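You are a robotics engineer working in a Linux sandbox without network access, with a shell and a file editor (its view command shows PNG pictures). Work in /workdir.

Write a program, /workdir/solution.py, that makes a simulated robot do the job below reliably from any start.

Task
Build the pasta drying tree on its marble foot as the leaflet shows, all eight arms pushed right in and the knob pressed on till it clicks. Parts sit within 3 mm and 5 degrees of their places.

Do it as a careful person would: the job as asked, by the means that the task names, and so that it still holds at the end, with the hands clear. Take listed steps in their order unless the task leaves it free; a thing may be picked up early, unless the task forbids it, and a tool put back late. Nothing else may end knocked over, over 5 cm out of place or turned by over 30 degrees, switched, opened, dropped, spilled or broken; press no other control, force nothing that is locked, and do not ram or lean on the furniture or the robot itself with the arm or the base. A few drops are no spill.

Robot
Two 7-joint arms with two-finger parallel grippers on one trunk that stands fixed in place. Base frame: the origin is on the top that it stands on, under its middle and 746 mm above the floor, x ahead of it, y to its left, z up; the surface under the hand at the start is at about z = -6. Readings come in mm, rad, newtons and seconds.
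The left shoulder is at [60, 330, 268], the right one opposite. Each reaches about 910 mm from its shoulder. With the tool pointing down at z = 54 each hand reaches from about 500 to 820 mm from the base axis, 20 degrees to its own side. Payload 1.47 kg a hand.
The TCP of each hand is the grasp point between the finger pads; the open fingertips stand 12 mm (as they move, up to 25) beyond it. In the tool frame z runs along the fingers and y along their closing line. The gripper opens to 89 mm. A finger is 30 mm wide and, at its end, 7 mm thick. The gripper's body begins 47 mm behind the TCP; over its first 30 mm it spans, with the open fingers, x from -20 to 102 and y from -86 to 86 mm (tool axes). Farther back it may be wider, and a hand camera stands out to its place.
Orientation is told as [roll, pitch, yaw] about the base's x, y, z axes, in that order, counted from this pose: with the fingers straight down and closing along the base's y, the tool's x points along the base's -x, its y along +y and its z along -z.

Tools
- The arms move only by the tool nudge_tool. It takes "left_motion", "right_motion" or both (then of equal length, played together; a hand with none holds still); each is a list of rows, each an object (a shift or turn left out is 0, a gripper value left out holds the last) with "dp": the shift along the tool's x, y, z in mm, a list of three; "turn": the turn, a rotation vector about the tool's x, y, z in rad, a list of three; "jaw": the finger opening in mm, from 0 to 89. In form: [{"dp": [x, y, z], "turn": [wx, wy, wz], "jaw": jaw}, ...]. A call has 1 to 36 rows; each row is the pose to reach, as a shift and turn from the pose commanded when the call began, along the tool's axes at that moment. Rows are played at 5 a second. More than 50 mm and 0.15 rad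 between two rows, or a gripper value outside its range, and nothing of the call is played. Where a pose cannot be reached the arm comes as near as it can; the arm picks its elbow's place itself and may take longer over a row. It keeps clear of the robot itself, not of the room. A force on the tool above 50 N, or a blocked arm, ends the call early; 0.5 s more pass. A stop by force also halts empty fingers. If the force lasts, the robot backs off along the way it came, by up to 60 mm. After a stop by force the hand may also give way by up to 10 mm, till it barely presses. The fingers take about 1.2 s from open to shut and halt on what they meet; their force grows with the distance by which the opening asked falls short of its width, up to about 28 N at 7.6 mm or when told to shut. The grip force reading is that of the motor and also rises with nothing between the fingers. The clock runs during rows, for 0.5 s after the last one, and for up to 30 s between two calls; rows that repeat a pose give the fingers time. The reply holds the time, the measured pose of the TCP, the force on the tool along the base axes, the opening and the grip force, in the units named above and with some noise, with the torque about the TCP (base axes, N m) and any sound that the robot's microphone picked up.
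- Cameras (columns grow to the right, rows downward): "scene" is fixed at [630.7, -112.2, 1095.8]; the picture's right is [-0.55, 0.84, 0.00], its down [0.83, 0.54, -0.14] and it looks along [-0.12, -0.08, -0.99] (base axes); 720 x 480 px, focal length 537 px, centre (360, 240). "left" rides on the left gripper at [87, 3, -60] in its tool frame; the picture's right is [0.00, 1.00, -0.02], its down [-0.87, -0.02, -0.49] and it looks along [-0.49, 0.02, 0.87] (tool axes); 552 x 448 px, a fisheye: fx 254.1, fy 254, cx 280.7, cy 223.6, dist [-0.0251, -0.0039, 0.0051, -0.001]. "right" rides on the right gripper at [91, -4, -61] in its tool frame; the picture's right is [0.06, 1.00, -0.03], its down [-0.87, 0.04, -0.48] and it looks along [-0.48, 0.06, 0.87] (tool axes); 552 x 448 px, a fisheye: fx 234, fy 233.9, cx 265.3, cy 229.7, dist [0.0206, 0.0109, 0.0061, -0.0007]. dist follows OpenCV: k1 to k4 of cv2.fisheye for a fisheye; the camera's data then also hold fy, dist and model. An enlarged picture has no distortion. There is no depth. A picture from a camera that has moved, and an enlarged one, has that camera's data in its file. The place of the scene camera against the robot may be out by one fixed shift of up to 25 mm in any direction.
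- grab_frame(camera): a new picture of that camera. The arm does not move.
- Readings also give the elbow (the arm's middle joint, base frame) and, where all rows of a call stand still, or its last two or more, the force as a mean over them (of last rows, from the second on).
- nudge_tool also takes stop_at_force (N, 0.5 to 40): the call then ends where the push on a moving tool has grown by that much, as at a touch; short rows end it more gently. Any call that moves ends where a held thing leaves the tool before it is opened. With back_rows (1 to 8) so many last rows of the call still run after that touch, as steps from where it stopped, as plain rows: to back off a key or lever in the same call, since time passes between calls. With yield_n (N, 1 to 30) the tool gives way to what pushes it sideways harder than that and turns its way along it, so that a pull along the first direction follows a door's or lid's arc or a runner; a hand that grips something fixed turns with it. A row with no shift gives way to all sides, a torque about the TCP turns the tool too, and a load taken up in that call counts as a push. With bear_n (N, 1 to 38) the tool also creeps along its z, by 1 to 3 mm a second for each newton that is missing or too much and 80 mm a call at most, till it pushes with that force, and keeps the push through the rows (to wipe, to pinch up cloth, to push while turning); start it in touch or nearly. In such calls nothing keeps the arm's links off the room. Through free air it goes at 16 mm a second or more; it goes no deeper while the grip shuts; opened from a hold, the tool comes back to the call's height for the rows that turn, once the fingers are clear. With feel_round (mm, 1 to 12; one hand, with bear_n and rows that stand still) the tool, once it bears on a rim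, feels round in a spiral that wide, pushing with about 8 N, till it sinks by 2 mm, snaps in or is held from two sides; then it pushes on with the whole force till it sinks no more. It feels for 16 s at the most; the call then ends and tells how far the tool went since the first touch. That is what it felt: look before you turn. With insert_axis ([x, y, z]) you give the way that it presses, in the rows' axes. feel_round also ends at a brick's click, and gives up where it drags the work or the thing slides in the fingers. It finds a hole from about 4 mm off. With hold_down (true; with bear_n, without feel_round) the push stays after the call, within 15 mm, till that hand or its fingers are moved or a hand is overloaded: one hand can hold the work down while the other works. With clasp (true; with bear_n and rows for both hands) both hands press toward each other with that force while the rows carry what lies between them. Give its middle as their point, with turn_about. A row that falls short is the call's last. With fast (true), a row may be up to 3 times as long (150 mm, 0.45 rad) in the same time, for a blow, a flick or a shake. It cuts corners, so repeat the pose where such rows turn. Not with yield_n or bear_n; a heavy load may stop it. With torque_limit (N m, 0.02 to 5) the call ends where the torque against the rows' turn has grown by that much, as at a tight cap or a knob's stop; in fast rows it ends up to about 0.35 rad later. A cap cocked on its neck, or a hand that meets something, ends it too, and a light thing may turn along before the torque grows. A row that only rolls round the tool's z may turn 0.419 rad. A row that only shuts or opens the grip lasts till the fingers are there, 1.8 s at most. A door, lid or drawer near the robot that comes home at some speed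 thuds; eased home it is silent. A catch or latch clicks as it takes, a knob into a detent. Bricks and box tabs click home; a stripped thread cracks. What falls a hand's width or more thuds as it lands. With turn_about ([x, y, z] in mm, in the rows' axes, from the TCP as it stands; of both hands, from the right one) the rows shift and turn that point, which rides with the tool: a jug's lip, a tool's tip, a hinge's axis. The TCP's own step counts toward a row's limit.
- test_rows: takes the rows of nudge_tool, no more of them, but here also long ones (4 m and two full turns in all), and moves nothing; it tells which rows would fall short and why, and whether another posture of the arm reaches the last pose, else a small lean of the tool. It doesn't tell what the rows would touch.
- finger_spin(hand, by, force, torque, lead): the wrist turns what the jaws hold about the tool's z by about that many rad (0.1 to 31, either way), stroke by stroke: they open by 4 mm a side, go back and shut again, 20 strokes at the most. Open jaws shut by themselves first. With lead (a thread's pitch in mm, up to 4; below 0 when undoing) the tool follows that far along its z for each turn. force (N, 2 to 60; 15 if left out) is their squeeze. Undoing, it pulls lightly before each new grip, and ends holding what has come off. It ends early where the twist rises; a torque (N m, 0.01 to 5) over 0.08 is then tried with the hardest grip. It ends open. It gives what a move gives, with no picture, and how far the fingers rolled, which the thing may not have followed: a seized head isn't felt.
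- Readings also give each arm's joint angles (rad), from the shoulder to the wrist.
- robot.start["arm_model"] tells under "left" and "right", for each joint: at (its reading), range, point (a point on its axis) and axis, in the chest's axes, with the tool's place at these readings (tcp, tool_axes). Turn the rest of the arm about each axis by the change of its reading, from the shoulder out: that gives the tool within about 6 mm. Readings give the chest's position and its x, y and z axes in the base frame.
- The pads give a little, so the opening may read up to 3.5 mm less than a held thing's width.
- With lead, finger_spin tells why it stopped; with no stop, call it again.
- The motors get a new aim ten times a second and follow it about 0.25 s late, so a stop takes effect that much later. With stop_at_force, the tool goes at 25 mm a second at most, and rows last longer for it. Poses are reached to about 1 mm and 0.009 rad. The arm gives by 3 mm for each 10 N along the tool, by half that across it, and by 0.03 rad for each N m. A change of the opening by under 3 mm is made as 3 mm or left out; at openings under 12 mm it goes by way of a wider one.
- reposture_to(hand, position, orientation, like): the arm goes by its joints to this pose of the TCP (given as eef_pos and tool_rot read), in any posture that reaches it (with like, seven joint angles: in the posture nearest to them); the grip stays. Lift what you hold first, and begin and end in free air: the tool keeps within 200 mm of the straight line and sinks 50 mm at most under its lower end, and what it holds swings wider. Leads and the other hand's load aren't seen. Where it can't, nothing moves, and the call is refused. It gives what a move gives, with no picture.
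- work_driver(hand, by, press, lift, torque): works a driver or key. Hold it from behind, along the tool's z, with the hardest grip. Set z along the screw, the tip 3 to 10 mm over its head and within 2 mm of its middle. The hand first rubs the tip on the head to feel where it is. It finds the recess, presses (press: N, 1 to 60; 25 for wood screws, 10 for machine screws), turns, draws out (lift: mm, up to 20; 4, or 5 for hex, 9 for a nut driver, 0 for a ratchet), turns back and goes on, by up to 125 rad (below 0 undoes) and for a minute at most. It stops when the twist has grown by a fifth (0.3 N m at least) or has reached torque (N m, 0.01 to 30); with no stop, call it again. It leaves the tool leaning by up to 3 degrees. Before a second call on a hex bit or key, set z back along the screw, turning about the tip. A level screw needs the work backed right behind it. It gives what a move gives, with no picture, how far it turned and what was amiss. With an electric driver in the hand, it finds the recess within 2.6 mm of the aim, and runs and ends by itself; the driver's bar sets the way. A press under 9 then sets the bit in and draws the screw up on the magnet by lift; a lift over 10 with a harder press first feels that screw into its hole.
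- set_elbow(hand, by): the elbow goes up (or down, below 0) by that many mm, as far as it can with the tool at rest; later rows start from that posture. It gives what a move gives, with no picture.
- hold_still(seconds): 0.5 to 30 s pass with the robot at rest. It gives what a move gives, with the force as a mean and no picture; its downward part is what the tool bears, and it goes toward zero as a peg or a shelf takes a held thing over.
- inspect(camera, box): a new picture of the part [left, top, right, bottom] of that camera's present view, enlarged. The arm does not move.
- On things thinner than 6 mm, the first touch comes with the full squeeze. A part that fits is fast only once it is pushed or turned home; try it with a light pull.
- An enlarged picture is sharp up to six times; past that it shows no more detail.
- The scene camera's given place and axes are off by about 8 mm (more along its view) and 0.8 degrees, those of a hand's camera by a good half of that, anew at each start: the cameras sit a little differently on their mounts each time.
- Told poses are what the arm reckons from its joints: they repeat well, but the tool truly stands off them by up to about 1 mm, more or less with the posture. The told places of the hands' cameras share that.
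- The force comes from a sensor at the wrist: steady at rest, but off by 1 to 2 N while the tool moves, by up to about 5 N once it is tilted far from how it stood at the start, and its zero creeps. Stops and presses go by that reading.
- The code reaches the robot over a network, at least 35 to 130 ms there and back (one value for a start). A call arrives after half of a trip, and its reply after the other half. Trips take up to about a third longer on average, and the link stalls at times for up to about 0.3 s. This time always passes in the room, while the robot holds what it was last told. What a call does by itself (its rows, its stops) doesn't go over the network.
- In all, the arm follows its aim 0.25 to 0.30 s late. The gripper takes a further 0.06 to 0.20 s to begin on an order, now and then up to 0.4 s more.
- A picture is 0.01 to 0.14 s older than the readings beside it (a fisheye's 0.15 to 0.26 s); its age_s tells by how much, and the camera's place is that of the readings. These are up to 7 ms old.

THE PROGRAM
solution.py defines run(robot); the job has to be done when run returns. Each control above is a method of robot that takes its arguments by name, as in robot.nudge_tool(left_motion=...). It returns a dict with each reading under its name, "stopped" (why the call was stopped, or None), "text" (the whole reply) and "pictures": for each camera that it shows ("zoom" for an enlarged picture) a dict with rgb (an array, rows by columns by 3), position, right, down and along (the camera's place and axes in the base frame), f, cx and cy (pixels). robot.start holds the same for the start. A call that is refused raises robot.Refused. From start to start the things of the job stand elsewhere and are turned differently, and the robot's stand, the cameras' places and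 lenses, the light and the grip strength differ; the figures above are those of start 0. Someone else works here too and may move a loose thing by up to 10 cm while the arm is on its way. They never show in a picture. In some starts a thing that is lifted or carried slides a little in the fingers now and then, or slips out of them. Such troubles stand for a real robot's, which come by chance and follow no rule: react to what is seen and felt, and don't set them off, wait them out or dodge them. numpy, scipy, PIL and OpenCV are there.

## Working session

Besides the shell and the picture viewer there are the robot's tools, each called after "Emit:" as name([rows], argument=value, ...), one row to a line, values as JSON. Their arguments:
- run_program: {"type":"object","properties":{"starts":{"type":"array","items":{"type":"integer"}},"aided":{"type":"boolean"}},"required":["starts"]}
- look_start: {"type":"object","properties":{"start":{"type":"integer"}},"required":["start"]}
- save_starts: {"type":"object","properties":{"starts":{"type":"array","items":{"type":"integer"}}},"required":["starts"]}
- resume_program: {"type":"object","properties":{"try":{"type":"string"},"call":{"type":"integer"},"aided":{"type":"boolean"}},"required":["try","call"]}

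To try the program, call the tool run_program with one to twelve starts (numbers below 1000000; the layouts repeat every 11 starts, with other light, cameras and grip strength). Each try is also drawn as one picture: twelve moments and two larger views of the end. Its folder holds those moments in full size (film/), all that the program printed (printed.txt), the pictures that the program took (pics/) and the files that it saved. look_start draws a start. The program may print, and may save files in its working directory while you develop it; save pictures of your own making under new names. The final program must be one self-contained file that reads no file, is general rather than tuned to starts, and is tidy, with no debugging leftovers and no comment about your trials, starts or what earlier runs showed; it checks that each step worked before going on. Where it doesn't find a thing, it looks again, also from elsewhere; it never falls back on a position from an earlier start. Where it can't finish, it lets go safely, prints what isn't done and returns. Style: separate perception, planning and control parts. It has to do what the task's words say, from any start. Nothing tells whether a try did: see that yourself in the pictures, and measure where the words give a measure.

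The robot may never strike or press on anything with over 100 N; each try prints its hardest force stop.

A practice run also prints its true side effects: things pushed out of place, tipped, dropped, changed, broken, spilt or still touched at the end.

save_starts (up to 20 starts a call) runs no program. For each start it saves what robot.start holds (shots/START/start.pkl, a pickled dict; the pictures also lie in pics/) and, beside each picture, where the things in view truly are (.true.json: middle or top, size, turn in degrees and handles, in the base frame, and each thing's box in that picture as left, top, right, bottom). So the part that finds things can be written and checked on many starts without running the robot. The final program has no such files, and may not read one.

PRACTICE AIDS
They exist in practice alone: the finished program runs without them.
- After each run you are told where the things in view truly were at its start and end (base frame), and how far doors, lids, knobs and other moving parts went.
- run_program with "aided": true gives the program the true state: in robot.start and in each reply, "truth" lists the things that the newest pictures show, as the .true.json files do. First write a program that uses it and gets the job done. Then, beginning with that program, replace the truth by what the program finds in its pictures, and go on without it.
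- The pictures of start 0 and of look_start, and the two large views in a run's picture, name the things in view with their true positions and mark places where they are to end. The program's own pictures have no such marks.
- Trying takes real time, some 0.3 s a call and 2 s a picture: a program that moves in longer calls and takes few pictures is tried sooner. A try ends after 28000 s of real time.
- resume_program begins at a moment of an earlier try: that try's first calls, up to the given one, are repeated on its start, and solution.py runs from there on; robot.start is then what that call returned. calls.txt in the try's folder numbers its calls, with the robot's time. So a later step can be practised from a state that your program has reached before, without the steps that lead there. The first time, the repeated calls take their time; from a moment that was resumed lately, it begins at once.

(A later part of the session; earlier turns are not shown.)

```bash
cd /workdir && sed -n 330,812p src/c_planning.py
```

```text
            room[alive] = np.where(reached, np.minimum(room[alive], gap), -np.inf)
            alive = alive[room[alive] >= MARGIN]
            if not len(alive):
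                break
        cost = np.repeat([option[1] for option in options], len(swings))
        cost = cost + np.maximum(0, np.abs(postures[:, 0] - COMFORT[0]) - COMFORT[1]) @ COMFORT[2]
        cost += sum(20 * (apart(postures[:, 0], posture) < 0.2) for side, posture in self.balked if side == hand)
        marks = np.where(room >= MARGIN, 100 + room - cost, -np.inf)
        picks = marks.reshape(len(options), -1).argmax(1) + len(swings) * np.arange(len(options))
        return [Choice(marks[n], hand, poses[n], postures[n], option[2]) for n, option in zip(picks, options)]

    def vias(self, hand, start, goal, spread):
        """Random postures by which a way from start to goal may lead, those of the least detour first."""
        arm, random = self.arms[hand], self.random
        seeds = start + np.clip(random.uniform(-0.4, 1.4, (200, 1)), 0, 1) * (goal - start)
        seeds[::2, 6] = random.uniform(*sorted([start[6], goal[6]]), 100)
        tools = arm.tool(seeds)
        tools[:, :2, 3] += random.normal(0, spread, (200, 2)) * random.uniform(0, 1, (200, 1))
        tools[:, 2, 3] += (400 - tools[:, 2, 3]) * random.uniform(0, 1, 200)
        raised = seeds + random.normal(0, spread / 400, (200, 7))
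        raised[:, 1:6] += (self.rest[hand] - seeds)[:, 1:6] * random.uniform(0, 1.1, (200, 1))
        vias = np.vstack([arm.follow(tools, seeds, rounds=5)[0], raised, self.rest[hand]])
        vias = vias[arm.freedom(vias) > 0.05]
        return vias[np.argsort(apart(vias, start) + apart(vias, goal))]

    def path(self, hand, start, goal, rods, jaw, load=(), margins=MARGIN * np.array([2, 1, 1, 0.3, 0.3])):
        """Postures that lead from start to goal along straight lines in joint space, or None."""
        gaps = partial(self.gaps, hand, rods=np.vstack([self.obstacles(), rods]), jaw=jaw, load=load)
        ends = np.array([start, goal])
        at_ends = gaps(ends)

        def free(Q, margin):
            near_ends = at_ends - 3 + 20 * apart(Q[:, None], ends)[..., None]
            return np.all(gaps(Q) >= np.minimum(margin, near_ends.min(1)), 1)

        for margin, spread in zip(margins, (60, 100, 200, 150, 300)):
            vias = self.vias(hand, start, goal, spread)
            if margin <= MARGIN:
                vias = np.vstack([self.way_back[hand], vias])
            route = find_route(start, goal, vias, partial(free, margin=margin))
            if route:
                self.way_back[hand] = np.array([start, *route])[::-1]
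                return route
        return None

    def is_open(self, choice, jaw, rods):
        """Whether a roomy way leads from an arm's rest to where a choice begins."""
        hand = choice.hand
        return bool(self.path(hand, self.rest[hand], choice.postures[0], rods, jaw, margins=[2 * MARGIN] * 2))


class Tactics:
    """The ways to do each step of the job, and the best of them."""

    def __init__(self, world, planner):
        self.world, self.planner = world, planner

    def vantages(self, hand, target, distance, leans=(-30,), rolls=(0,)):
        """Ways to aim a hand's camera at a point, the best first."""
        camera = self.planner.arms[hand].camera
        options = []
        for azimuth, lean, roll in itertools.product(range(0, 360, 30), leans, rolls):
            tool = tool_pose(target, azimuth * DEG, lean * DEG, roll * DEG)
            options.append(([tool @ pose(-apply(camera, UP * distance))], 0, None))
        return ranked(self.planner.rate(hand, options, 70, swings=SWINGS[:3], fingers=True))

    def calibration_tour(self, hand):
        """Looks at the foot from near and far, with the hand turned in as different ways as the arm easily allows."""
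        def vantages(distances):
            for distance in distances:
                choices = self.vantages(hand, origin(self.world.foot), distance, (-45, -25, 5), (-22, 0, 22))
                if len(choices) >= 12:
                    break
            return [choice for choice in choices if choice.mark > choices[0].mark - 18]

        def novelty(choice):
            handy = np.abs(choice.postures[0] - tour[0].postures[0]).max() < 1.7
            turns = [turn_of(inverse(choice.poses[0]) @ other.poses[0]) for other in tour]
            return handy * np.linalg.norm(np.multiply(turns, [1, 1, 0.6]), axis=1).min()

        near, far = vantages((180, 215, 250)), vantages((360, 320))
        tour = near[:1]
        for choices in (near, near, far, far) if near and far else ():
            tour.append(max(choices, key=novelty))
        return sorted(tour, key=lambda choice: choice.postures[0, 6])

    def step_aside(self, hand, posture, jaw):
        """A free step across a hand's view, in the tool's frame, for a second look; None if there is none."""
        planner = self.planner
        steps = np.array([pose([0, side, -back]) for side in (55, -55, 35, -35) for back in (0, 25)])
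        rods = np.vstack([planner.obstacles(), planner.parked(OTHER[hand])])
        room = planner.room(hand, posture, planner.arms[hand].tool(posture[None]) @ steps, rods, jaw)
        return steps[np.minimum(room, 2 * MARGIN).argmax()] if room.max() > MARGIN else None

    def site(self):
        """The place among the parts, nearest to the foot, at which both hands have room to work on the tree."""
        world, s = self.world, self.world.scale
        here = origin(world.foot)
        shifts = np.array([r * heading(a) for r in range(0, 240, 6) for a in np.arange(36) * 10 * DEG])
        places = (here + shifts)[:, :2]
        crown = (DISC_RADIUS + DOWEL_LENGTH - HOLE_DEPTH) * s
        lack = np.maximum(0, crown + 65 - np.linalg.norm(places, axis=1))
        lack += 3 * np.maximum(0, beyond_hull(world.outline, places) + 0.6 * FOOT_RADIUS)
        for arm in self.planner.arms.values():
            reach = np.linalg.norm(places - arm.base[:2], axis=1)
            lack += np.maximum(0, 330 - reach) + np.maximum(0, reach - 560)
        things = [(world.on_axis(part, z)[:2], radius) for kind, radius, heights in
                  (("head", 45, [0]), ("knob", 20, [0]), ("dowel", 35, [-65, 0, 65]))
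                  for part in world.loose[kind] for z in heights]
        for place, radius in things:
            least = min(FOOT_RADIUS * s + radius + 8, np.linalg.norm(here[:2] - place))
            for share in (0.5, 1.0):
                lack += 5 * np.maximum(0, least - np.linalg.norm((here + share * shifts)[:, :2] - place, axis=1))
        return shifted(world.foot, shifts[np.argmin(3 * lack + np.linalg.norm(shifts, axis=1))])

    def stand(self):
        """The foot's pose at the site, turned so that the first dowel has a hole within easy reach."""
        world, site = self.world, self.site()
        grasp, _, taken = self.grasps("dowel", pose_along(UP * (world.table + REST_HEIGHT), X))[0]
        with world.supposing(head=site @ pose(UP * (POST_LENGTH - 2 * TENON_LENGTH) * world.scale)):
            marks = np.array([[self.fitting(hand, hole, inverse(grasp) @ taken)[0].mark
                               for hole in (np.arange(24) + 0.5) / 3] for hand in OTHER])
        marks = np.clip(np.minimum(marks, np.roll(marks, 1, 1)).max(0), 0, EASY).reshape(4, 6).max(0)
        steps = max(range(-3, 3), key=lambda k: marks[k] - 2 * abs(k))
        return site @ pose(turn=UP * steps * 15 * DEG)

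    def grasps(self, kind, part, unusual=False):
        """Tool poses that hold a loose part, each with a cost and the part's pose as it is taken."""
        world = self.world

        def at(point, azimuth, lean, lowest, roll=0.0):
            tool = tool_pose(point, azimuth, lean, roll)
            below = FINGERTIP * abs(tool[2, 2]) + 15 * abs(tool[2, 0]) + (OPENING[kind] / 2 + 7) * abs(tool[2, 1])
            return backed(tool, (lowest + below - point[2]) / abs(tool[2, 2]))

        if is_tipped(kind, part):
            return self.tipped_grasps(kind, part, UNUSUAL_SPINS[kind] if unusual else [0])
        if kind == "head":
            lowest = world.on_axis(part, DISC_TOP)[2] + 1.5
            return [(at(world.on_axis(part, 60), azimuth * DEG, lean * DEG, lowest), 2 * abs(lean), part)
                    for azimuth in range(0, 360, 30) for lean in ((10, -10, 18, -18) if unusual else (0,))]
        if kind == "knob":
            return [(at(world.on_axis(part, 12), azimuth * DEG, lean * DEG, part[2, 3] + 4), 0.4 * abs(lean), part)
                    for azimuth in range(0, 360, 30) for lean in ((20, -20, 35, -35, -50) if unusual else (0,))]
        found = []
        for end in (1, -1):
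            taken = pose_along(origin(part), end * axis(part))
            azimuth = bearing(axis(taken))
            if kind == "post":
                found += [(at(world.on_axis(taken, 12), azimuth + np.pi, -lean * DEG, origin(part)[2] - 10),
                           abs(lean - 45), taken) for lean in ((55, 35) if unusual else (45,))]
                continue
            for along, lean, roll, cost in UNUSUAL_DOWEL_GRIPS if unusual else DOWEL_GRIPS:
                point, flip = world.on_axis(taken, along), -1 if lean < 0 else 1
                grasp = at(point, bearing(flip * axis(taken)), lean * DEG - flip * np.arcsin(axis(taken)[2]),
                           max(point[2] - 9.5 - 0.25 * abs(roll), world.table + 1), roll * DEG)
                depth = bite(inverse(grasp) @ taken)
                on_rail = along > RAIL_SPAN / 2 - 20 and point[2] - world.table > 12
                if depth > LEAST_BITE + 1:
                    cost += 2 * max(0, 7 - depth) + 12 * on_rail + 7 * self.crowding(grasp, part)
                    found.append((grasp, cost, taken @ pose(turn=-UP * flip * ROLL_CREEP * roll * DEG)))
        return found

    def tipped_grasps(self, kind, part, spins):
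        """Grips across a knob, or the neck or collar of a head, that has tipped over. They cost the less the
        more upright the hand can set it down."""
        world, tilt = self.world, tilt_of(part)
        if kind == "knob":
            place, facing, most = np.r_[world.on_axis(part, 11)[:2], world.lowest(kind, part) + 3], 0, 90 * DEG
        elif tilt < 110 * DEG:
            place, facing, most = world.on_axis(part, DISC_TOP + 2), tilt, 92 * DEG
        else:
            place, facing, most = world.on_axis(part, COLLAR_TOP - 2), tilt - np.pi, 62 * DEG
        face, found = pose(place, UP * bearing(axis(part))) @ pose(turn=Y * facing), []
        for side, lean in itertools.product((1, -1), np.linspace(*LOW_LEANS, 7)):
            slant = side * lean - facing
            tip = [-11 * np.sin(slant), 0, 15 * abs(np.sin(slant))]
            grip = backed(tool_pose(tip, bearing(side * X), side * slant), FINGERTIP)
            held = inverse(face @ grip) @ part
            _, still, rocking = setting_down(kind, held)
            for spin in spins if abs(slant) < most else ():
                grasp = face @ pose(turn=UP * spin * DEG) @ grip
                found.append((grasp, (still + rocking + abs(spin)) / 3 + 8 * abs(slant), grasp @ held))
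        return found

    def crowding(self, grasp, dowel):
        """How deep the backs of the open fingers would cut into the other dowels."""
        world = self.world
        points = [world.on_axis(other, z) for other in world.loose["dowel"] if not same_place(other, dowel)
                  for z in range(-78, 79, 4)]
        points = apply(inverse(grasp), np.reshape(points, (-1, 3)))
        points[:, :2] = np.abs(points[:, :2])
        corners = np.array([(15, 7, FINGERTIP), (15, 14, 15)]) + Y * OPENING["dowel"] / 2
        gaps = np.linalg.norm(np.maximum(points[:, None] - corners, 0), axis=-1)
        return (DOWEL_RADIUS * world.scale + 0.5 - gaps).max(initial=0)

    def futility(self, tool):
        """The cost of trying again where, or just as, it has been tried in vain."""
        changes = [inverse(tool) @ other for other in self.world.futile]
        return sum((12 + 18 * (np.linalg.norm(turn_of(change)) < 9 * DEG)) * (np.linalg.norm(origin(change)) < 16)
                   for change in changes)

    @staticmethod
    def approach(kind, grasp):
        """Tool poses to look at a part, to stand over it and to grip it."""
        over = shifted(grasp, UP * 24) if kind == "dowel" else backed(shifted(grasp, UP * 10), 28)
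        return [over @ pose([0, np.clip(-170 * grasp[2, 1], -30, 30), -60]), over, grasp]

    def takings(self, kind, part, hands):
        """Ways to take a part, the best first. The option of each is the part's pose in the hand."""
        choices, jaws = [], [PEEPING, OPENING[kind], OPENING[kind]]
        for unusual in (False, True):
            options = [(self.approach(kind, grasp), cost + self.futility(grasp), inverse(grasp) @ taken)
                       for grasp, cost, taken in self.grasps(kind, part, unusual)]
            choices += [choice for hand in hands
                        for choice in self.planner.rate(hand, options, jaws, without=kind)]
            usable = ranked(choices)
            if kind == "dowel" and self.is_jammed(part):
                usable = self.with_pinning(usable, part)
            if best(usable).mark > 122:
                break
        return usable

    def mounting(self, hand, kind, held):
        """The way to bring the post, head or knob down onto its place: over it, home, and what may follow."""
        world, s = self.world, self.world.scale
        grip = inverse(held)
        options = []
        if kind == "post":
            for k in range(4):
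                home = world.foot @ pose(UP * (POST_LENGTH / 2 - TENON_LENGTH) * s, UP * k * np.pi / 2) @ grip
                moved = world.stand @ inverse(world.foot) @ home
                options.append(([shifted(home, UP * 60), home, moved, backed(moved, 70)], 0, None))
        elif kind == "head":
            top = world.foot @ pose(UP * (POST_LENGTH - 2 * TENON_LENGTH) * s)
            for k, other in itertools.product(range(8), (np.pi / 4, -np.pi / 4)):
                home = top @ pose(turn=UP * k * np.pi / 4) @ grip
                options.append(([shifted(home, UP * 60), home, turned(home, origin(top), other)], 0, other))
        else:
            for k in range(12):
                home = pose(world.on_axis(world.head, NECK_TOP), UP * k * np.pi / 6) @ grip
                options.append(([shifted(home, UP * 50), home], 0, None))
        return best(self.planner.rate(hand, options, OPENING[kind], without="tree"))

    def taking(self, kind, part, hands=tuple(OTHER), like=None):
        """The best way to take a part from which it can also be put in its place. One that is like an
        earlier choice has the edge."""
        def mark(choice):
            alike = like and like.hand == choice.hand and np.abs(like.postures[0] - choice.postures[0]).max() < ALIKE
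            return choice.mark + 12 * bool(alike)

        choices = sorted(self.takings(kind, part, hands), key=mark, reverse=True)[:12]
        if is_tipped(kind, part):
            return best(choices[:1])
        for least in (112, 0):
            for choice in choices:
                if kind == "dowel":
                    sequel = best(self.fitting(choice.hand, hole, choice.option)[0] for hole in self.open_holes())
                else:
                    sequel = self.mounting(choice.hand, kind, choice.option)
                if sequel.mark > least:
                    return choice
        return Choice(-np.inf)

    def mates(self, dowel):
        """Where the other dowels of a dowel's rest lie, or have lain."""
        world, loose = self.world, self.world.loose["dowel"]
        gone = [seen for seen in world.seen_dowels if not any(same_place(seen, other) for other in loose)]
        return [other for other in loose + gone if other[2, 3] - world.table > 9
                and np.linalg.norm(origin(other) - origin(dowel)) < 150 and not same_place(other, dowel)]

    def splay(self, dowel):
        """How much farther a dowel is from its mates at the rail on its z side than at the other."""
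        ends = [self.world.on_axis(dowel, z) for z in (-RAIL_SPAN / 2, RAIL_SPAN / 2)]
        return np.median([np.diff(np.abs(apply(inverse(mate), ends)[:, 1])) for mate in self.mates(dowel)] or [0])

    def has_stuck(self, dowel):
        return any(same_place(dowel, other) for other in self.world.stuck)

    def is_jammed(self, dowel):
        """A dowel that lies level but askew on its rest is likely to be jammed between the lugs."""
        level = abs(dowel[2, 2]) < 2.5 * DEG and dowel[2, 3] - self.world.table > 12
        return self.has_stuck(dowel) or (level and 8 < abs(self.splay(dowel)) < 30)

    def jam_points(self, dowel):
        """Where a jammed dowel crosses the rails: between its lugs, and where it splays out."""
        rail = np.copysign(RAIL_SPAN / 2, self.splay(dowel))
        return self.world.on_axis(dowel, -rail), self.world.on_axis(dowel, rail)

    def unhooking(self, dowel):
        """Moves that free a jammed dowel: the end that splays out rises, then the other."""
        pinched, free = self.jam_points(dowel)
        hinge = 7 * DEG * unit(np.cross(free - pinched, UP))
        first = pose(pinched, hinge) @ pose(-pinched)
        return [first, first @ pose(free, -hinge) @ pose(-free)]

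    def leverage(self, dowel, grip, pin):
        """The moment with which a grip can prise up a jammed dowel before its rest tips, for each newton that
        pins the rest down."""
        pinched, free = self.jam_points(dowel)
        (_, _, lifted), (_, aside, pinned) = apply(inverse(pose_along(pinched, free - pinched)), [grip, pin])
        return lifted * min(pinned / lifted, (RAIL_SPAN + 6 - pinned) / max(RAIL_SPAN + 6 - lifted, 1),
                            1 - abs(aside) / REST_WIDTH)

    def pinning(self, taking, dowel):
        """The way for the other hand to hold down a dowel's rest: by another dowel on it, or by a rail."""
        world, options = self.world, []
        grip = apply(taking.poses[2], UP * (FINGERTIP - 6))
        for mate in self.mates(dowel):
            points = ([world.on_axis(mate, z) + UP * DOWEL_RADIUS for z in range(-40, 41, 20)]
                      if any(mate is loose for loose in world.loose["dowel"]) else
                      [world.on_axis(mate, z) for z in (-RAIL_SPAN / 2, RAIL_SPAN / 2)])
            for point, quarter, lean, roll in itertools.product(points, range(4), (-45, -25, 0, 15), (-32, 0, 32)):
                tool = tool_pose(point, bearing(axis(mate)) + quarter * np.pi / 2, lean * DEG, roll * DEG)
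                tool = tool @ pose([*np.clip(4 * tool[2, :2], -1, 1) * [13, 5], -FINGERTIP])
                cost = 35 - self.leverage(dowel, grip, point) + (abs(lean) + abs(roll)) / 15 + self.futility(tool)
                options.append(([backed(shifted(tool, UP * 70), 90), shifted(tool, UP * 25), tool], cost, None))
        rods = np.vstack([self.planner.arm_rods(taking.hand, posture, 18) for posture in taking.postures[1:]])
        choices = ranked(self.planner.rate(OTHER[taking.hand], options, 0, rods, swings=SWINGS[:3]))
        return next((choice for choice in choices[:2] if self.planner.is_open(choice, 0, rods)), Choice(-np.inf))

    def with_pinning(self, takings, dowel):
        """Ways to take a jammed dowel, marked down where the grip is rolled, on the lug at the end that splays
        out or far from it, or where the other hand can't well hold the rest."""
        def eased(taking):
            reach = abs(apply(inverse(taking.poses[2]), self.jam_points(dowel)[1])[0])
            cost = 0.7 * abs(roll_of(taking.option)) / DEG + (0.3 * (reach - 35) if reach > 20 else 40)
            return replace(taking, mark=taking.mark - cost)

        choices, unpinned = [], -np.inf if self.has_stuck(dowel) else 60
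        for taking in ranked(map(eased, takings))[:30]:
            if taking.mark > best(choices).mark + 5:
                mark = min(taking.mark, max(self.pinning(taking, dowel).mark, unpinned))
                choices.append(replace(taking, mark=mark))
        return ranked(choices)

    def knob_is_handy(self, knob):
        """Whether the knob is still easy to get at with arms all round the tree."""
        with self.world.supposing(filled=np.arange(0, 8, 0.25)):
            choice = self.taking("knob", knob)
            return choice.mark > 100 and self.planner.is_open(choice, PEEPING, self.planner.parked(OTHER[choice.hand]))

    def free_spots(self, kind):
        """Places among the things on the table where a part could lie, the roomiest and clearest of the tree first."""
        world = self.world
        outline, foot = np.array(world.outline), origin(world.foot)
        xs, ys = map(np.arange, outline.min(0), outline.max(0), (30, 30))
        spots = np.array(list(itertools.product(xs, ys, [world.table])))
        rods = [(*foot, *foot, FOOT_RADIUS * world.scale + 10), (0, 0, 0, 0, 0, 0, 130)]
        rods += [(*arm.base, *arm.base, 150) for arm in self.planner.arms.values()]
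        rods += [(*world.on_axis(part, -70), *world.on_axis(part, 70), 45) for part in world.seen_dowels]
        rods += [(*origin(part), *origin(part), 60) for other in ("head", "knob") for part in world.loose[other]]
        room = np.minimum(15 - beyond_hull(outline, spots), rod_gaps(spots[:, None], 0, np.array(rods)))
        lack = np.maximum(0, {"post": 100, "head": 50, "dowel": 90, "knob": 25}[kind] - room)
        return spots[np.argsort(12 * lack + np.abs(np.linalg.norm(spots - foot, axis=1) - 310))]

    def putting(self, hand, kind, held):
        """The way to lay a part on a free spot from which it is easily taken. The option is its pose there."""
        (lean, tilt, _), choices = setting_down(kind, held), []
        for spot in self.free_spots(kind)[:150]:
            options = []
            for azimuth in range(0, 360, 30):
                part = self.world.laid(kind, tool_pose(spot, azimuth * DEG, lean) @ held, spot)
                tips = apply(part @ inverse(held), [(15, 0, FINGERTIP), (-15, 0, FINGERTIP)])
                tool = shifted(part @ inverse(held), UP * max(0, spot[2] + 3 - tips[:, 2].min()))
                options.append(([backed(shifted(tool, UP * 25), 45), tool], 0, part))
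            ways = ranked(self.planner.rate(hand, options, OPENING[kind]))
            if ways and is_tipped(kind, ways[0].option):
                way, sequel = max(((way, self.taking(kind, way.option)) for way in ways),
                                  key=lambda pair: pair[0].mark / 3 + pair[1].mark)
                if sequel.mark > 0 and setting_down(kind, sequel.option)[1] < tilt:
                    return way
            elif ways and ways[0].mark > 115 and (kind != "knob" or self.knob_is_handy(ways[0].option)):
                return ways[0]
            choices += ways[:1]
        return best(choices[:3])

    def from_above(self, height, jaw, postures):
        """The way to bring fingertips down the head's axis to this height, best from near an arm's present posture."""
        place = self.world.on_axis(self.world.head, height) + UP * FINGERTIP
        options = [([tool_pose(place + UP * rise, azimuth * DEG) for rise in (65, 0)], 0, None)
                   for azimuth in range(0, 360, 30)]
        return handiest([choice for hand in OTHER for choice in self.planner.rate(hand, options, jaw, without="tree")],
                        postures)

    def neck_grip(self, azimuth):
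        return tool_pose(self.world.on_axis(self.world.head, DISC_TOP) + UP * (FINGERTIP + 2), azimuth)

    def push_pose(self, dowel):
        """The tool pose in which the side of the shut fingers touches this dowel's outer end."""
        end = self.world.on_axis(dowel, DOWEL_LENGTH / 2)
        return backed(tool_pose(end + 15 * axis(dowel), bearing(axis(dowel)), -np.arcsin(axis(dowel)[2])), 3)

    def fitting(self, hand, hole, held=None):
        """Ways for one hand to fit the dowel that it holds, or else only to push the one in the hole, and
        for the other hand to hold the head by its neck."""
        seat = self.world.seat(hole)
        pushing = [self.push_pose(seat @ pose(UP * out)) for out in (22, 0)]
        carried = ([shifted(pushing[0], UP * 50)] if held is None else
                   [seat @ pose(UP * out) @ inverse(held) for out in (70, 10)])
        fits = [self.planner.rate(hand, [(carried + pushing, 0, hole)], 21, without="tree", swings=[swing])[0]
                for swing in SWINGS[:3]]
        return self.with_holder(fits, bearing(axis(seat)) + np.array([85, -85]) * DEG)

    def with_holder(self, choices, azimuths):
        """The best of one hand's choices with the other hand on the head's neck, and the way for that hand."""
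        holds = [([shifted(grip, UP * 55), grip], 0, None) for grip in map(self.neck_grip, azimuths)]
        pair = Choice(-np.inf), None
        for choice in ranked(choices):
            if choice.mark > pair[0].mark:
                rods = np.vstack([self.planner.arm_rods(choice.hand, posture, 12) for posture in choice.postures])
                hold = best(self.planner.rate(OTHER[choice.hand], holds, 36, rods, without="tree"))
                if hold.mark > pair[0].mark:
                    pair = replace(choice, mark=min(choice.mark, hold.mark)), hold
        return pair

    def rolls(self, hand, postures, dowel, held):
        """The angles by which a hand can roll the dowel that it holds in a hole, the smallest first."""
        planner, other = self.planner, OTHER[hand]
        angles = ROLL_STEP * np.array(sorted(range(-10, 11), key=abs))
        tools = np.array([dowel @ pose(turn=UP * angle) @ inverse(held) for angle in angles])
        rods = np.vstack([planner.obstacles("tree"), planner.arm_rods(other, postures[other])])
        room = planner.room(hand, postures[hand], tools, rods, 12)
        return angles[(room >= min(MARGIN, room[0]) - 5) & (np.abs(roll_of(held) + angles) < MOST_ROLL + ROLL_STEP)]

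    def root_grip(self, hole, side):
        dowel = self.world.seat(hole)
        return backed(tool_pose(self.world.on_axis(dowel, -22), bearing(side * axis(dowel))), 8)

    def turnings(self, holes, angles, hands=tuple(OTHER)):
        """Ways to grip the dowel in one of the holes at its root and to swing it round the post to these angles."""
        options = []
        for hole, side in itertools.product(holes, (1, -1)):
            path = [turned(self.root_grip(hole, side), origin(self.world.head), angle) for angle in angles]
            options.append(([shifted(path[0], UP * 50), *path, shifted(path[-1], UP * 50)], 0, (hole, side)))
        return [choice for hand in hands for choice in self.planner.rate(hand, options, PEEPING, without="tree")]

    def turning(self, angle, hands):
        return best(self.turnings(self.world.filled, np.linspace(0, angle + np.sign(angle) * TURN_LAG, 5), hands))

    def open_holes(self):
        """The holes whose turn it is: first those along the post's faces, then those between."""
        empty = [hole for hole in range(8) if hole not in self.world.filled]
        return [hole for hole in empty if hole % 2 == 0] or empty

    def next_arm(self):
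        """How far to turn the tree first, and which dowel to take then with which hand. A jammed one comes
        first, while there is room for both hands at its rest."""
        tree = origin(self.world.head)
        dowels = sorted(self.world.loose["dowel"], key=lambda dowel: np.linalg.norm((origin(dowel) - tree)[:2]))

        def offers(dowels, allowance):
            for rank, dowel in enumerate(dowels):
                for taking in self.takings("dowel", dowel, OTHER)[:8] if 4 * rank < allowance() - 3 else ():
                    yield 4 * rank + 100 + AMPLE - taking.mark, taking.hand, taking.option, dowel

        with suppress(Setback):
            return self.best_turn(OTHER, partial(offers, [dowel for dowel in dowels if self.is_jammed(dowel)]))
        return self.best_turn(OTHER, partial(offers, dowels))

    def turn_for(self, hand, held):
        """How far the other hand is to turn the tree for a dowel that is in hand."""
        return self.best_turn([OTHER[hand]], lambda allowance: [(0, hand, held, None)])[0]

    def best_turn(self, turners, offers):
        """The cheapest turn of the tree, hand and dowel among offers of (cost, hand, pose in it, dowel)."""
        world, head = self.world, self.world.head
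        least, plan, unease = 200, None, {}
        for steps in sorted(range(-12, 13), key=abs):
            angle, effort = steps * 15 * DEG, 12 + abs(steps) if steps else 0
            if effort > least - 3 or (steps and self.turning(angle, turners).mark < 0):
                continue
            with world.supposing(head=turned(head, origin(head), angle)):
                for cost, hand, held, dowel in offers(lambda: least - effort):
                    for hole in self.open_holes() if effort + cost < least else ():
                        key = (hand, (3 * hole + steps) % 24, *np.round(turn_of(held), 1), round(held[0, 3] / 10))
                        if key not in unease:
                            unease[key] = 2 * max(0, EASY - self.fitting(hand, hole, held)[0].mark)
                        if effort + cost + unease[key] < least:
                            least, plan = effort + cost + unease[key], (angle, hand, dowel)
        if plan is None:
            raise Setback("no dowel can be brought to a hole")
        return plan
```

```bash
cd /workdir && cat src/a_geometry.py
```

```text
"""Builds the pasta drying tree: post, head, four arms along the post's faces, four between, knob.

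Lengths are in mm, angles in rad, forces in N. Poses are 4 x 4 matrices in the base frame.
"""
import itertools
from contextlib import contextmanager, suppress
from dataclasses import dataclass, replace
from functools import cached_property, partial

import cv2
import numpy as np
from scipy.ndimage import map_coordinates
from scipy.optimize import least_squares
from scipy.spatial import ConvexHull, KDTree
from scipy.spatial.transform import Rotation

# ======================================================================================
# The kit, at its nominal size. A part's z runs along its axis.
# ======================================================================================

DEG = np.pi / 180
FOOT_RADIUS, FOOT_HEIGHT, FOOT_HOLE = 84.7, 26.0, 18.4      # origin: middle of the top face
POST_LENGTH, POST_WIDTH = 180.0, 25.8                       # origin: middle
TENON_LENGTH, TENON_WIDTH = 20.0, 17.5
DISC_RADIUS, DISC_TOP = 40.8, 53.0                          # head; origin: middle of its underside
COLLAR_RADIUS, COLLAR_TOP = 18.5, 20.5
NECK_RADIUS, NECK_TOP = 15.0, 66.2
PEG_RADIUS, PEG_TOP = 4.9, 77.6
HOLE_HEIGHT, HOLE_DEPTH, HOLE_RADIUS, HOLE_RISE = 39.1, 23.3, 5.7, 5 * DEG
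DOWEL_LENGTH, DOWEL_RADIUS = 160.0, 5.4                     # origin: middle; z away from the head
DOWEL_ROOT, DOWEL_PLAY = -68.4, 2 * DEG                     # where it pivots in its hole, and how far
TIGHT_ROLL = 23 * DEG                                       # it only fits tightly so near to a quarter turn
KNOB_RADIUS, KNOB_HEIGHT = 13.9, 28.6                       # origin: middle of its underside
REST_WIDTH = 137.0
REST_HEIGHT, RAIL_SPAN = 17.0, 110.0                        # of a dowel's axis on a rest; between its rails
LONG, ROUND = ("post", "dowel"), ("head", "knob")
# The radii and heights at which each part can touch a table, and the tilts in degrees at which it lies still there.
HULL = {"post": [(POST_WIDTH / 2, -70), (POST_WIDTH / 2, 70)], "dowel": [(DOWEL_RADIUS, -78), (DOWEL_RADIUS, 78)],
        "head": [(COLLAR_RADIUS, 0), (DISC_RADIUS, 27.4), (DISC_RADIUS, 50.1), (3.7, PEG_TOP)],
        "knob": [(11.2, 0), (KNOB_RADIUS, 3.5), (KNOB_RADIUS, 18.6), (12.8, 21.1), (6.1, KNOB_HEIGHT)]}
STILL = {"post": [90], "dowel": [90], "head": [0, 51, 90, 144], "knob": [0, 90, 132, 180]}

FINGERTIP = 24.5                                            # beyond the TCP, with the fingers nearly shut

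# ======================================================================================
# Geometry
# ======================================================================================

X, Y, UP = np.eye(3)


def unit(v):
    return v / np.linalg.norm(v, axis=-1, keepdims=True)


def heading(angle):
    return np.array([np.cos(angle), np.sin(angle), 0.0])


def bearing(v):
    return np.arctan2(v[..., 1], v[..., 0])


def wrap(angle, period=2 * np.pi):
    return (angle + period / 2) % period - period / 2


def pose(place=(0, 0, 0), turn=(0, 0, 0)):
    """The pose with this origin, turned by this rotation vector."""
    out = np.eye(4)
    out[:3, :3] = cv2.Rodrigues(np.array(turn, float))[0]
    out[:3, 3] = place
    return out


def pose_along(place, axis):
    """The pose with this origin and z axis, and its y level."""
    return pose(place, UP * bearing(axis)) @ pose(turn=Y * np.arccos(unit(axis)[2]))


def inverse(T):
    return np.linalg.inv(T)


def origin(T):
    return T[..., :3, 3]


def axis(T, k=2):
    return T[..., :3, k]


def tilt_of(T):
    return np.arccos(np.clip(T[2, 2], -1, 1))


def turn_of(T):
    return Rotation.from_matrix(T[:3, :3]).as_rotvec()


def apply(T, points):
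    return np.asarray(points, float) @ T[:3, :3].T + T[:3, 3]


def shifted(T, by):
    return pose(by) @ T


def turned(T, about, angle):
    """T, turned round the upright line through a point."""
    return pose(about, UP * angle) @ pose(-about) @ T


def tool_pose(place, azimuth, lean=0.0, roll=0.0):
    """Fingers down, the camera toward azimuth; lean tips the wrist to the camera's side."""
    return (pose(place, UP * azimuth) @ pose(turn=X * (np.pi + roll))
            @ pose(turn=-Y * lean))


def backed(T, distance):
    """A tool pose drawn back along its fingers."""
    return T @ pose([0, 0, -distance])


def same_place(part, other):
    """Whether two sightings of long parts are of one."""
    ends = apply(inverse(other) @ part, [-50 * UP, 50 * UP])
    return np.abs(ends[:, 1]).max() < 10 and np.linalg.norm(ends.mean(0)) < 100


def is_tipped(kind, part):
    return kind in ROUND and tilt_of(part) > 25 * DEG


class World:
    """What is known of the table and the parts."""

    def __init__(self):
        self.table = -6.0
        self.scale = 1.0
        self.foot = None
        self.loose = {"post": [], "head": [], "dowel": [], "knob": []}
        self.outline = []           # points of the table on which things have been seen to lie
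        self.missed = []            # places where parts have gone missing
        self.upset = False          # whether something has fallen among them
        self.seen_dowels = []       # where dowels have lain, and so the rests stand
        self.stuck = []             # dowels that have lifted their rest
        self.futile = []            # tool poses that have been tried in vain
        self.stand = None           # the pose in which the foot is to carry the tree
        self.post_stands = False
        self.head = None            # once it is on the post; its x lies along a face of the post
        self.filled = set()

    @contextmanager
    def supposing(self, **changes):
        kept = {name: getattr(self, name) for name in changes}
        vars(self).update(changes)
        try:
            yield
        finally:
            vars(self).update(kept)

    def seat(self, hole, head=None):
        """The pose of a dowel that is home in this hole of the head."""
        head = self.head if head is None else head
        mouth = pose(np.array([DISC_RADIUS, 0, HOLE_HEIGHT]) * self.scale, Y * (np.pi / 2 - HOLE_RISE))
        out = (DOWEL_LENGTH / 2 - HOLE_DEPTH) * self.scale
        return head @ pose(turn=UP * hole * np.pi / 4) @ mouth @ pose(UP * out)

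    def on_axis(self, part, height):
        """The point on a part's axis at this nominal height."""
        return apply(part, UP * height * self.scale)

    def middle(self, kind, part):
        return self.on_axis(part, (HULL[kind][0][1] + HULL[kind][-1][1]) / 2)

    def lowest(self, kind, part):
        tilt = tilt_of(part)
        return part[2, 3] + self.scale * np.dot(HULL[kind], [-np.sin(tilt), np.cos(tilt)]).min()

    def laid(self, kind, part, spot):
        """A part, turned as it is, with its middle over a spot and its lowest point as high as that."""
        return shifted(part, spot - np.r_[self.middle(kind, part)[:2], self.lowest(kind, part)])


class Setback(Exception):
    """A step did not work; it may be tried again."""
```

```bash
cd /workdir && grep -n "upset" src/*.py; sed -n 1,75p src/c_planning.py; cat build.sh; cat dev/patch.py | head -80
```

```text
src/a_geometry.py:145:        self.upset = False          # whether something has fallen among them
src/b_perception.py:380:        if kind in (HULL if world.upset else ROUND) and fit.mark < FAIR[kind] + 0.2:
src/e_job.py:284:            self.load, self.world.upset = None, True

# ======================================================================================
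# Planning
# ======================================================================================

# Balls that cover the right arm as it points straight up: link, x and y from its base axis, z, radius.
# The left arm is its mirror image.
ARM_BALLS = np.array([
    (0, 0, 0, 30, 80), (0, 0, 0, 100, 72), (1, 0, 0, 160, 61), (1, 0, -14, 215, 61),
    (1, 0, -26, 268, 65), (2, 0, 70, 268, 62), (2, 0, 80, 335, 44), (2, 0, 50, 385, 46),
    (2, 0, 10, 425, 48), (2, 0, 0, 470, 48), (3, 15, 0, 515, 48), (3, 52, 0, 561, 50),
    (4, 52, -72, 561, 48), (4, 20, -68, 610, 42), (4, -10, -38, 660, 44), (4, -25, -5, 705, 44),
    (5, -25, 0, 750, 44), (5, -25, 30, 795, 42), (5, -25, 68, 845, 32), (5, -25, 58, 903, 44),
    (6, -25, 0, 903, 48), (6, -65, 0, 908, 42), (6, -101, 0, 908, 44), (6, -101, 0, 950, 42),
    (7, -101, 0, 995, 42)], float)
COLUMN_BALLS, UPPER_ARM_BALLS, WRIST_BALL = 5, 10, 19
# The robot's camera mast, as rods: one end, the other end, radius.
MAST = np.array([(-4, 0, 112, -46, 0, 256, 12), (-46, 0, 256, -89, 0, 447, 16), (-89, 0, 447, -90, 0, 700, 24),
                 (-80, 0, 740, -80, 0, 800, 70), (0, 0, 0, 0, 0, 55, 44), (-100, 12, 106, 63, 12, 106, 5),
                 (-100, -12, 106, 63, -12, 106, 5)], float)
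CLUTTER = 28.0              # height of the things that lie about on the table
HEADROOM = 290.0            # above this, things that stand beside the work are out of the way
MARGIN, AMPLE = 10.0, 40.0  # least clearance, and one beyond which more is of no use
EASY = 118.0                # a mark that is good enough where both hands work side by side
ALIKE = 0.35                # postures that differ by less need no planned way between them
SWINGS = (0.0, 0.6, -0.6, 1.2, -1.2)
# For each joint: the middle and half the width of its comfortable range, and the cost of a radian beyond.
COMFORT = np.array([(0, 0.4, 0, 0, 0, 0, 0), (1.4, 1.2, 0, 0, 0, 0, 0), (12, 15, 6, 0, 0, 0, 1)])
OTHER = {"left": "right", "right": "left"}
OPENING = {"post": 55.0, "head": 50.0, "dowel": 18.0, "knob": 50.0}     # of the jaws, to take a part
LEAST_BITE = 2.2            # of the fingertips beyond a dowel's axis
ROLL_STEP, MOST_ROLL = 6 * DEG, 33 * DEG        # of a hand round the axis of a dowel in its hole
ROLL_CREEP = 0.15           # share of a grip's roll by which the shutting fingers roll the dowel against it
TURN_LAG = 5 * DEG          # by which the tree lags behind the hand that turns it
LOW_LEANS = (-50 * DEG, 22 * DEG)       # how far a hand can lean with its fingertips at the table
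PEEPING = 56.0              # opening of the jaws, to see a part between them
# Grips on a dowel: how far out from its middle, lean (below 0: the camera is on the side of its tip)
# and roll in degrees, cost.
DOWEL_GRIPS = [(18, 20, 0, 0), (30, 20, 0, 4), (18, 27, 0, 5), (6, 27, 0, 8), (45, 5, 0, 5)]
UNUSUAL_DOWEL_GRIPS = [(along, lean, roll, cost + 0.9 * abs(roll)) for roll in (0, 10, -10, 18, -18, 26, -26)
                       for along, lean, cost in ((14, 20, 3), (30, 13, 7), (31, 7, 9), (55, 0, 10), (68, 10, 8),
                                                 (30, -35, 20), (68, -16, 16))]
UNUSUAL_SPINS = {"head": (25, -25, 45, -45), "knob": (25, -25, 55, -55, 90)}     # of a grip on a part that has tipped


class ArmModel:
    """Kinematics and shape of one arm. Postures come in rows of seven joint angles."""

    def __init__(self, start, hand, camera):
        model = start["arm_model"][hand]
        chest = np.eye(4)
        chest[:3, :3], chest[:3, 3] = np.array(start["chest axes"]).T, start["chest position"]
        self.at = np.array(model["at"], float)
        self.low, self.high = np.array(model["range"], float).T
        self.points = apply(chest, model["point"])
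        self.axes = unit(np.array(model["axis"], float)) @ chest[:3, :3].T
        self.twists = np.zeros((7, 4, 4))
        for twist, point, direction in zip(self.twists, self.points, self.axes):
            twist[:3, :3] = np.cross(np.eye(3), direction)
            twist[:3, 3] = np.cross(point, direction)
        self.tool_at = chest @ pose(model["tcp"], Rotation.from_matrix(np.array(model["tool_axes"]).T).as_rotvec())
        self.base = self.points[0] * [1, 1, 0]
        self.sense = np.sign(self.axes[0, 2])
        self.camera = camera
        upright = self.links(np.zeros((1, 7)))[0]
        self.tool_upright = upright[7] @ self.tool_at
        self.ball_links = ARM_BALLS[:, 0].astype(int)
        places = self.base + ARM_BALLS[:, 1:4] * [1, self.sense, 1]
        self.ball_places = np.array([np.r_[apply(inverse(upright[link]), place), 1]
                                     for link, place in zip(self.ball_links, places)])

    def links(self, Q):
        change = (Q - self.at)[:, :, None, None]
        steps = np.eye(4) + np.sin(change) * self.twists + (1 - np.cos(change)) * (self.twists @ self.twists)
        frames = [np.broadcast_to(np.eye(4), (len(Q), 4, 4))]
#!/bin/bash
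# build.sh final | dev [STEPS] | stub [STEPS]
cd /workdir
cat src/a_geometry.py src/b_perception.py src/c_planning.py src/d_control.py src/e_job.py > solution.py
if [ "$1" != final ]; then python3 dev/patch.py; echo "VERBOSE=True; STEPS=${2:-99}; TRIES=${3:-5}" >> solution.py; cat dev/shim.py >> solution.py; fi
if [ "$1" = stub ]; then cat dev/stub.py >> solution.py; fi
if [ "$1" = dev ]; then cat dev/spy.py >> solution.py; fi
python3 -m py_compile solution.py && wc -l solution.py
# adds debugging lines to a dev build
s=open('/workdir/solution.py').read()
def before(anchor,line):
    global s
    if s.count(anchor)!=1: print('patch: anchor',s.count(anchor),anchor); return
    i=s.index(anchor); j=s.rfind('\n',0,i)+1; pad=s[j:i]; pad=pad[:len(pad)-len(pad.lstrip())]
    s=s[:j]+pad+line+'\n'+s[j:]
before("if force > 13 or went > 14","print('    feed', np.round([force, went], 1), push - force * out)")
before("if tight[-1] != tight[0]","print('    roll', np.round([roll / DEG, start, depth()], 1), tight[-1])")
before("if np.abs(rolls - tightest).min()","print('    roll tightest', np.degrees([now, tightest, rolls.min(), rolls.max()]))")
before("if short < -6 and force < 3","print('    press', np.round([force, short], 1), sideways, (rig.force(holder) - holder_idle)[2].round(1))")
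before("return stops","print('    stops', np.degrees(stops))")
before("if force > (20 if self.knob_clicked","print('    knob', np.round([force, rig.pose(hand)[2, 3] - top[2, 3]], 1), self.knob_clicked)")
before("return {hole for hole, skew in skews","print('    skews', {hole: round(float(skew / DEG), 1) for hole, skew in skews.items()})")
before("return np.std(tints[0]) < 0.03","self.debug = np.corrcoef(tints)[0, 1], np.std(tints[0])")
before("agree = [fit[0] for fit","self.debug = solved, fits")
open('/workdir/solution.py','w').write(s)
```

```bash
cd /workdir && cat src/d_control.py; sed -n 195,260p src/c_planning.py
```

```text
# ======================================================================================
# Control
# ======================================================================================

FINGERS_DOWN = np.diag([-1.0, 1.0, -1.0])
HOP = np.array([0.8, 0.8, 0.8, 0.8, 1.2, 1.2, 2.2])     # most that each joint moves in one call


class Rig:
    """The robot's controls. Keeps the last readings and the pose that each hand was last told."""

    def __init__(self, robot):
        self.robot, self.reading = robot, robot.start
        self.offset = {hand: np.zeros(3) for hand in OTHER}     # from where a hand reads to where it is
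        self.aim = {hand: self.pose(hand) for hand in OTHER}

    def call(self, control, **arguments):
        try:
            reply = getattr(self.robot, control)(**arguments)
        except self.robot.Refused as refusal:
            raise Setback(f"{control} was refused: {refusal}") from refusal
        if "left_eef_pos" in reply:
            self.reading = reply
        return reply

    def pose(self, hand):
        out = pose(self.reading[f"{hand}_eef_pos"] + self.offset[hand])
        out[:3, :3] = Rotation.from_euler("xyz", self.reading[f"{hand}_tool_rot"]).as_matrix() @ FINGERS_DOWN
        return out

    def posture(self, hand):
        return np.array(self.reading[f"{hand}_joint angles"], float)

    def postures(self):
        return {hand: self.posture(hand) for hand in OTHER}

    def opening(self, hand):
        return self.reading[f"{hand}_opening"]

    def force(self, hand):
        return np.array(self.reading.get(f"{hand}_mean force", self.reading[f"{hand}_wrist_force"]), float)

    def moment(self, hand):
        return np.array(self.reading[f"{hand}_moment"], float)

    def heard(self, *sounds):
        return any(sound in self.reading["text"].partition("heard")[2] for sound in sounds)

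    def row(self, hand, goal):
        change = inverse(self.aim[hand]) @ goal
        return {"dp": origin(change).tolist(), "turn": turn_of(change).tolist()}

    def move(self, hand, *goals, step=25.0, jaw=None, guard=None, free=True):
        """Takes a hand through the goals in straight lines, by step mm a row, and lets it settle.
        With guard it stops at that force. Tells whether it got there."""
        rows, last = [], self.aim[hand]
        for goal in goals:
            change = inverse(last) @ goal
            shift, turn = origin(change), turn_of(change)
            count = int(max(np.linalg.norm(shift) / step, np.linalg.norm(turn) / min(0.13, step / 60))) + 1
            count = min(count, 34 // len(goals))
            rows += [self.row(hand, last @ pose(shift * k / count, turn * k / count)) for k in range(1, count + 1)]
            last = goal
        rows += [rows[-1]] * 2
        if jaw is not None:
            rows = [dict(row, jaw=float(jaw)) for row in rows]
        guarded = {"stop_at_force": guard} if guard else {}
        stopped = self.call("nudge_tool", **{f"{hand}_motion": rows}, **guarded)["stopped"]
        self.aim[hand] = last
        short = np.linalg.norm(origin(self.pose(hand)) - origin(last))
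        if stopped or (free and short > 1.2):
            self.aim[hand] = self.pose(hand)
        return not stopped and not (free and short > 4)

    def reach(self, hand, *goals, **manner):
        """A move that has to get there."""
        if not self.move(hand, *goals, **manner):
            raise Setback(f"the {hand} hand was held up ({self.reading['stopped']})")

    def move_both(self, shifts, count=3):
        rows = {f"{hand}_motion": [self.row(hand, shifted(self.aim[hand], shift * min(1, k / count)))
                                   for k in range(1, count + 3)] for hand, shift in shifts.items()}
        stopped = self.call("nudge_tool", **rows)["stopped"]
        for hand, shift in shifts.items():
            self.aim[hand] = self.pose(hand) if stopped else shifted(self.aim[hand], shift)
        return not stopped

    def twist(self, hand, about, angle, torque):
        """Turns a hand slowly round the upright line through a point till it meets this torque."""
        rows = [self.row(hand, turned(self.aim[hand], about, angle * k / 36)) for k in range(1, 37)]
        self.call("nudge_tool", **{f"{hand}_motion": rows}, torque_limit=torque)
        self.aim[hand] = self.pose(hand)

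    def grip(self, hand, jaw):
        self.call("nudge_tool", **{f"{hand}_motion": [{"jaw": float(jaw)}] * 3})
        return self.opening(hand)

    def travel(self, hand, arm, postures, share=1.0):
        """Takes an arm through the postures along straight lines in joint space. Where the robot won't
        go by its joints, the hops get shorter and are at last made by the tool."""
        for goal in postures:
            start = self.posture(hand)
            hops = int(np.abs((goal - start) / (share * HOP)).max()) + 1
            for posture in np.linspace(start, goal, hops + 1)[1:]:
                tool = arm.tool(posture[None])[0]
                angles = Rotation.from_matrix(tool[:3, :3] @ FINGERS_DOWN).as_euler("xyz")
                try:
                    stopped = self.call("reposture_to", hand=hand, position=origin(tool).tolist(),
                                        orientation=angles.tolist(), like=posture.tolist())["stopped"]
                except Setback:
                    if share == 1:
                        self.travel(hand, arm, [posture], 0.25)
                    else:
                        self.reach(hand, shifted(tool, self.offset[hand]))
                    continue
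                self.aim[hand] = self.pose(hand) if stopped else shifted(tool, self.offset[hand])
                if stopped:
                    raise Setback(f"the {hand} arm was stopped ({stopped})")

    def picture(self, hand, box=None):
        if box is None:
            return self.call("grab_frame", camera=hand)["pictures"][hand]
        return self.call("inspect", camera=hand, box=box)["pictures"]["zoom"]

                return pruned(first + last[::-1])
    return None


def load_balls(kind, held, scale):
    """Balls in the tool's frame that cover a part with the pose `held` in that frame."""
    shape = {"post": [(z, 20) for z in range(-75, 76, 25)], "dowel": [(z, 10) for z in range(-72, 73, 16)],
             "head": [(15, 22), (40, 42)], "knob": [(14, 19)]}[kind]
    return [(*apply(held, UP * z * scale), radius * scale) for z, radius in shape]


def bite(held):
    """How far the fingertips reach beyond the axis of a dowel with this pose in the tool's frame."""
    slope = held[2, 2] / held[0, 2]
    return FINGERTIP - held[2, 3] + held[0, 3] * slope + 8 * abs(slope)


def roll_of(held):
    """How far a hand is rolled round a dowel with this pose in the tool's frame, when it holds it in its hole."""
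    return wrap(np.arctan2(-held[1, 0], held[1, 1]), np.pi)


def setting_down(kind, held):
    """The hand's lean that sets a held part on the table as upright as can be; in degrees, the tilt at which
    the part then comes to rest, and how far it rocks to get there."""
    upright = np.arctan2(-held[0, 2], -held[2, 2])
    for still in STILL[kind]:
        wanted = upright - np.copysign(still * DEG, upright)
        lean = wanted if kind in LONG else np.clip(wanted, *LOW_LEANS)
        rocking = abs(lean - wanted) / DEG
        if rocking < (23 if kind == "knob" else 12):
            break
    return lean, still, rocking


@dataclass
class Choice:
    """A way to do something: the hand, its tool poses in turn, the posture for each, and a mark."""
    mark: float
    hand: str = None
    poses: np.ndarray = None
    postures: np.ndarray = None
    option: object = None


def best(choices):
    return max(choices, key=lambda choice: choice.mark, default=Choice(-np.inf))


def handiest(choices, postures):
    """The best choice, given that it is a bother to move an arm far from its present posture."""
    return max(choices, key=lambda choice: choice.mark - 8 * apart(choice.postures[0], postures[choice.hand]))


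def ranked(choices):
    return sorted((choice for choice in choices if choice.mark > 0), key=lambda choice: -choice.mark)


class Planner:
    """Chooses postures and paths that keep clear of the robot, the tree and the room."""

    def __init__(self, world, arms):
        self.world, self.arms = world, arms
        self.random = np.random.default_rng(0)
        self.rest = {}
        self.way_back = {hand: np.zeros((0, 7)) for hand in arms}
```

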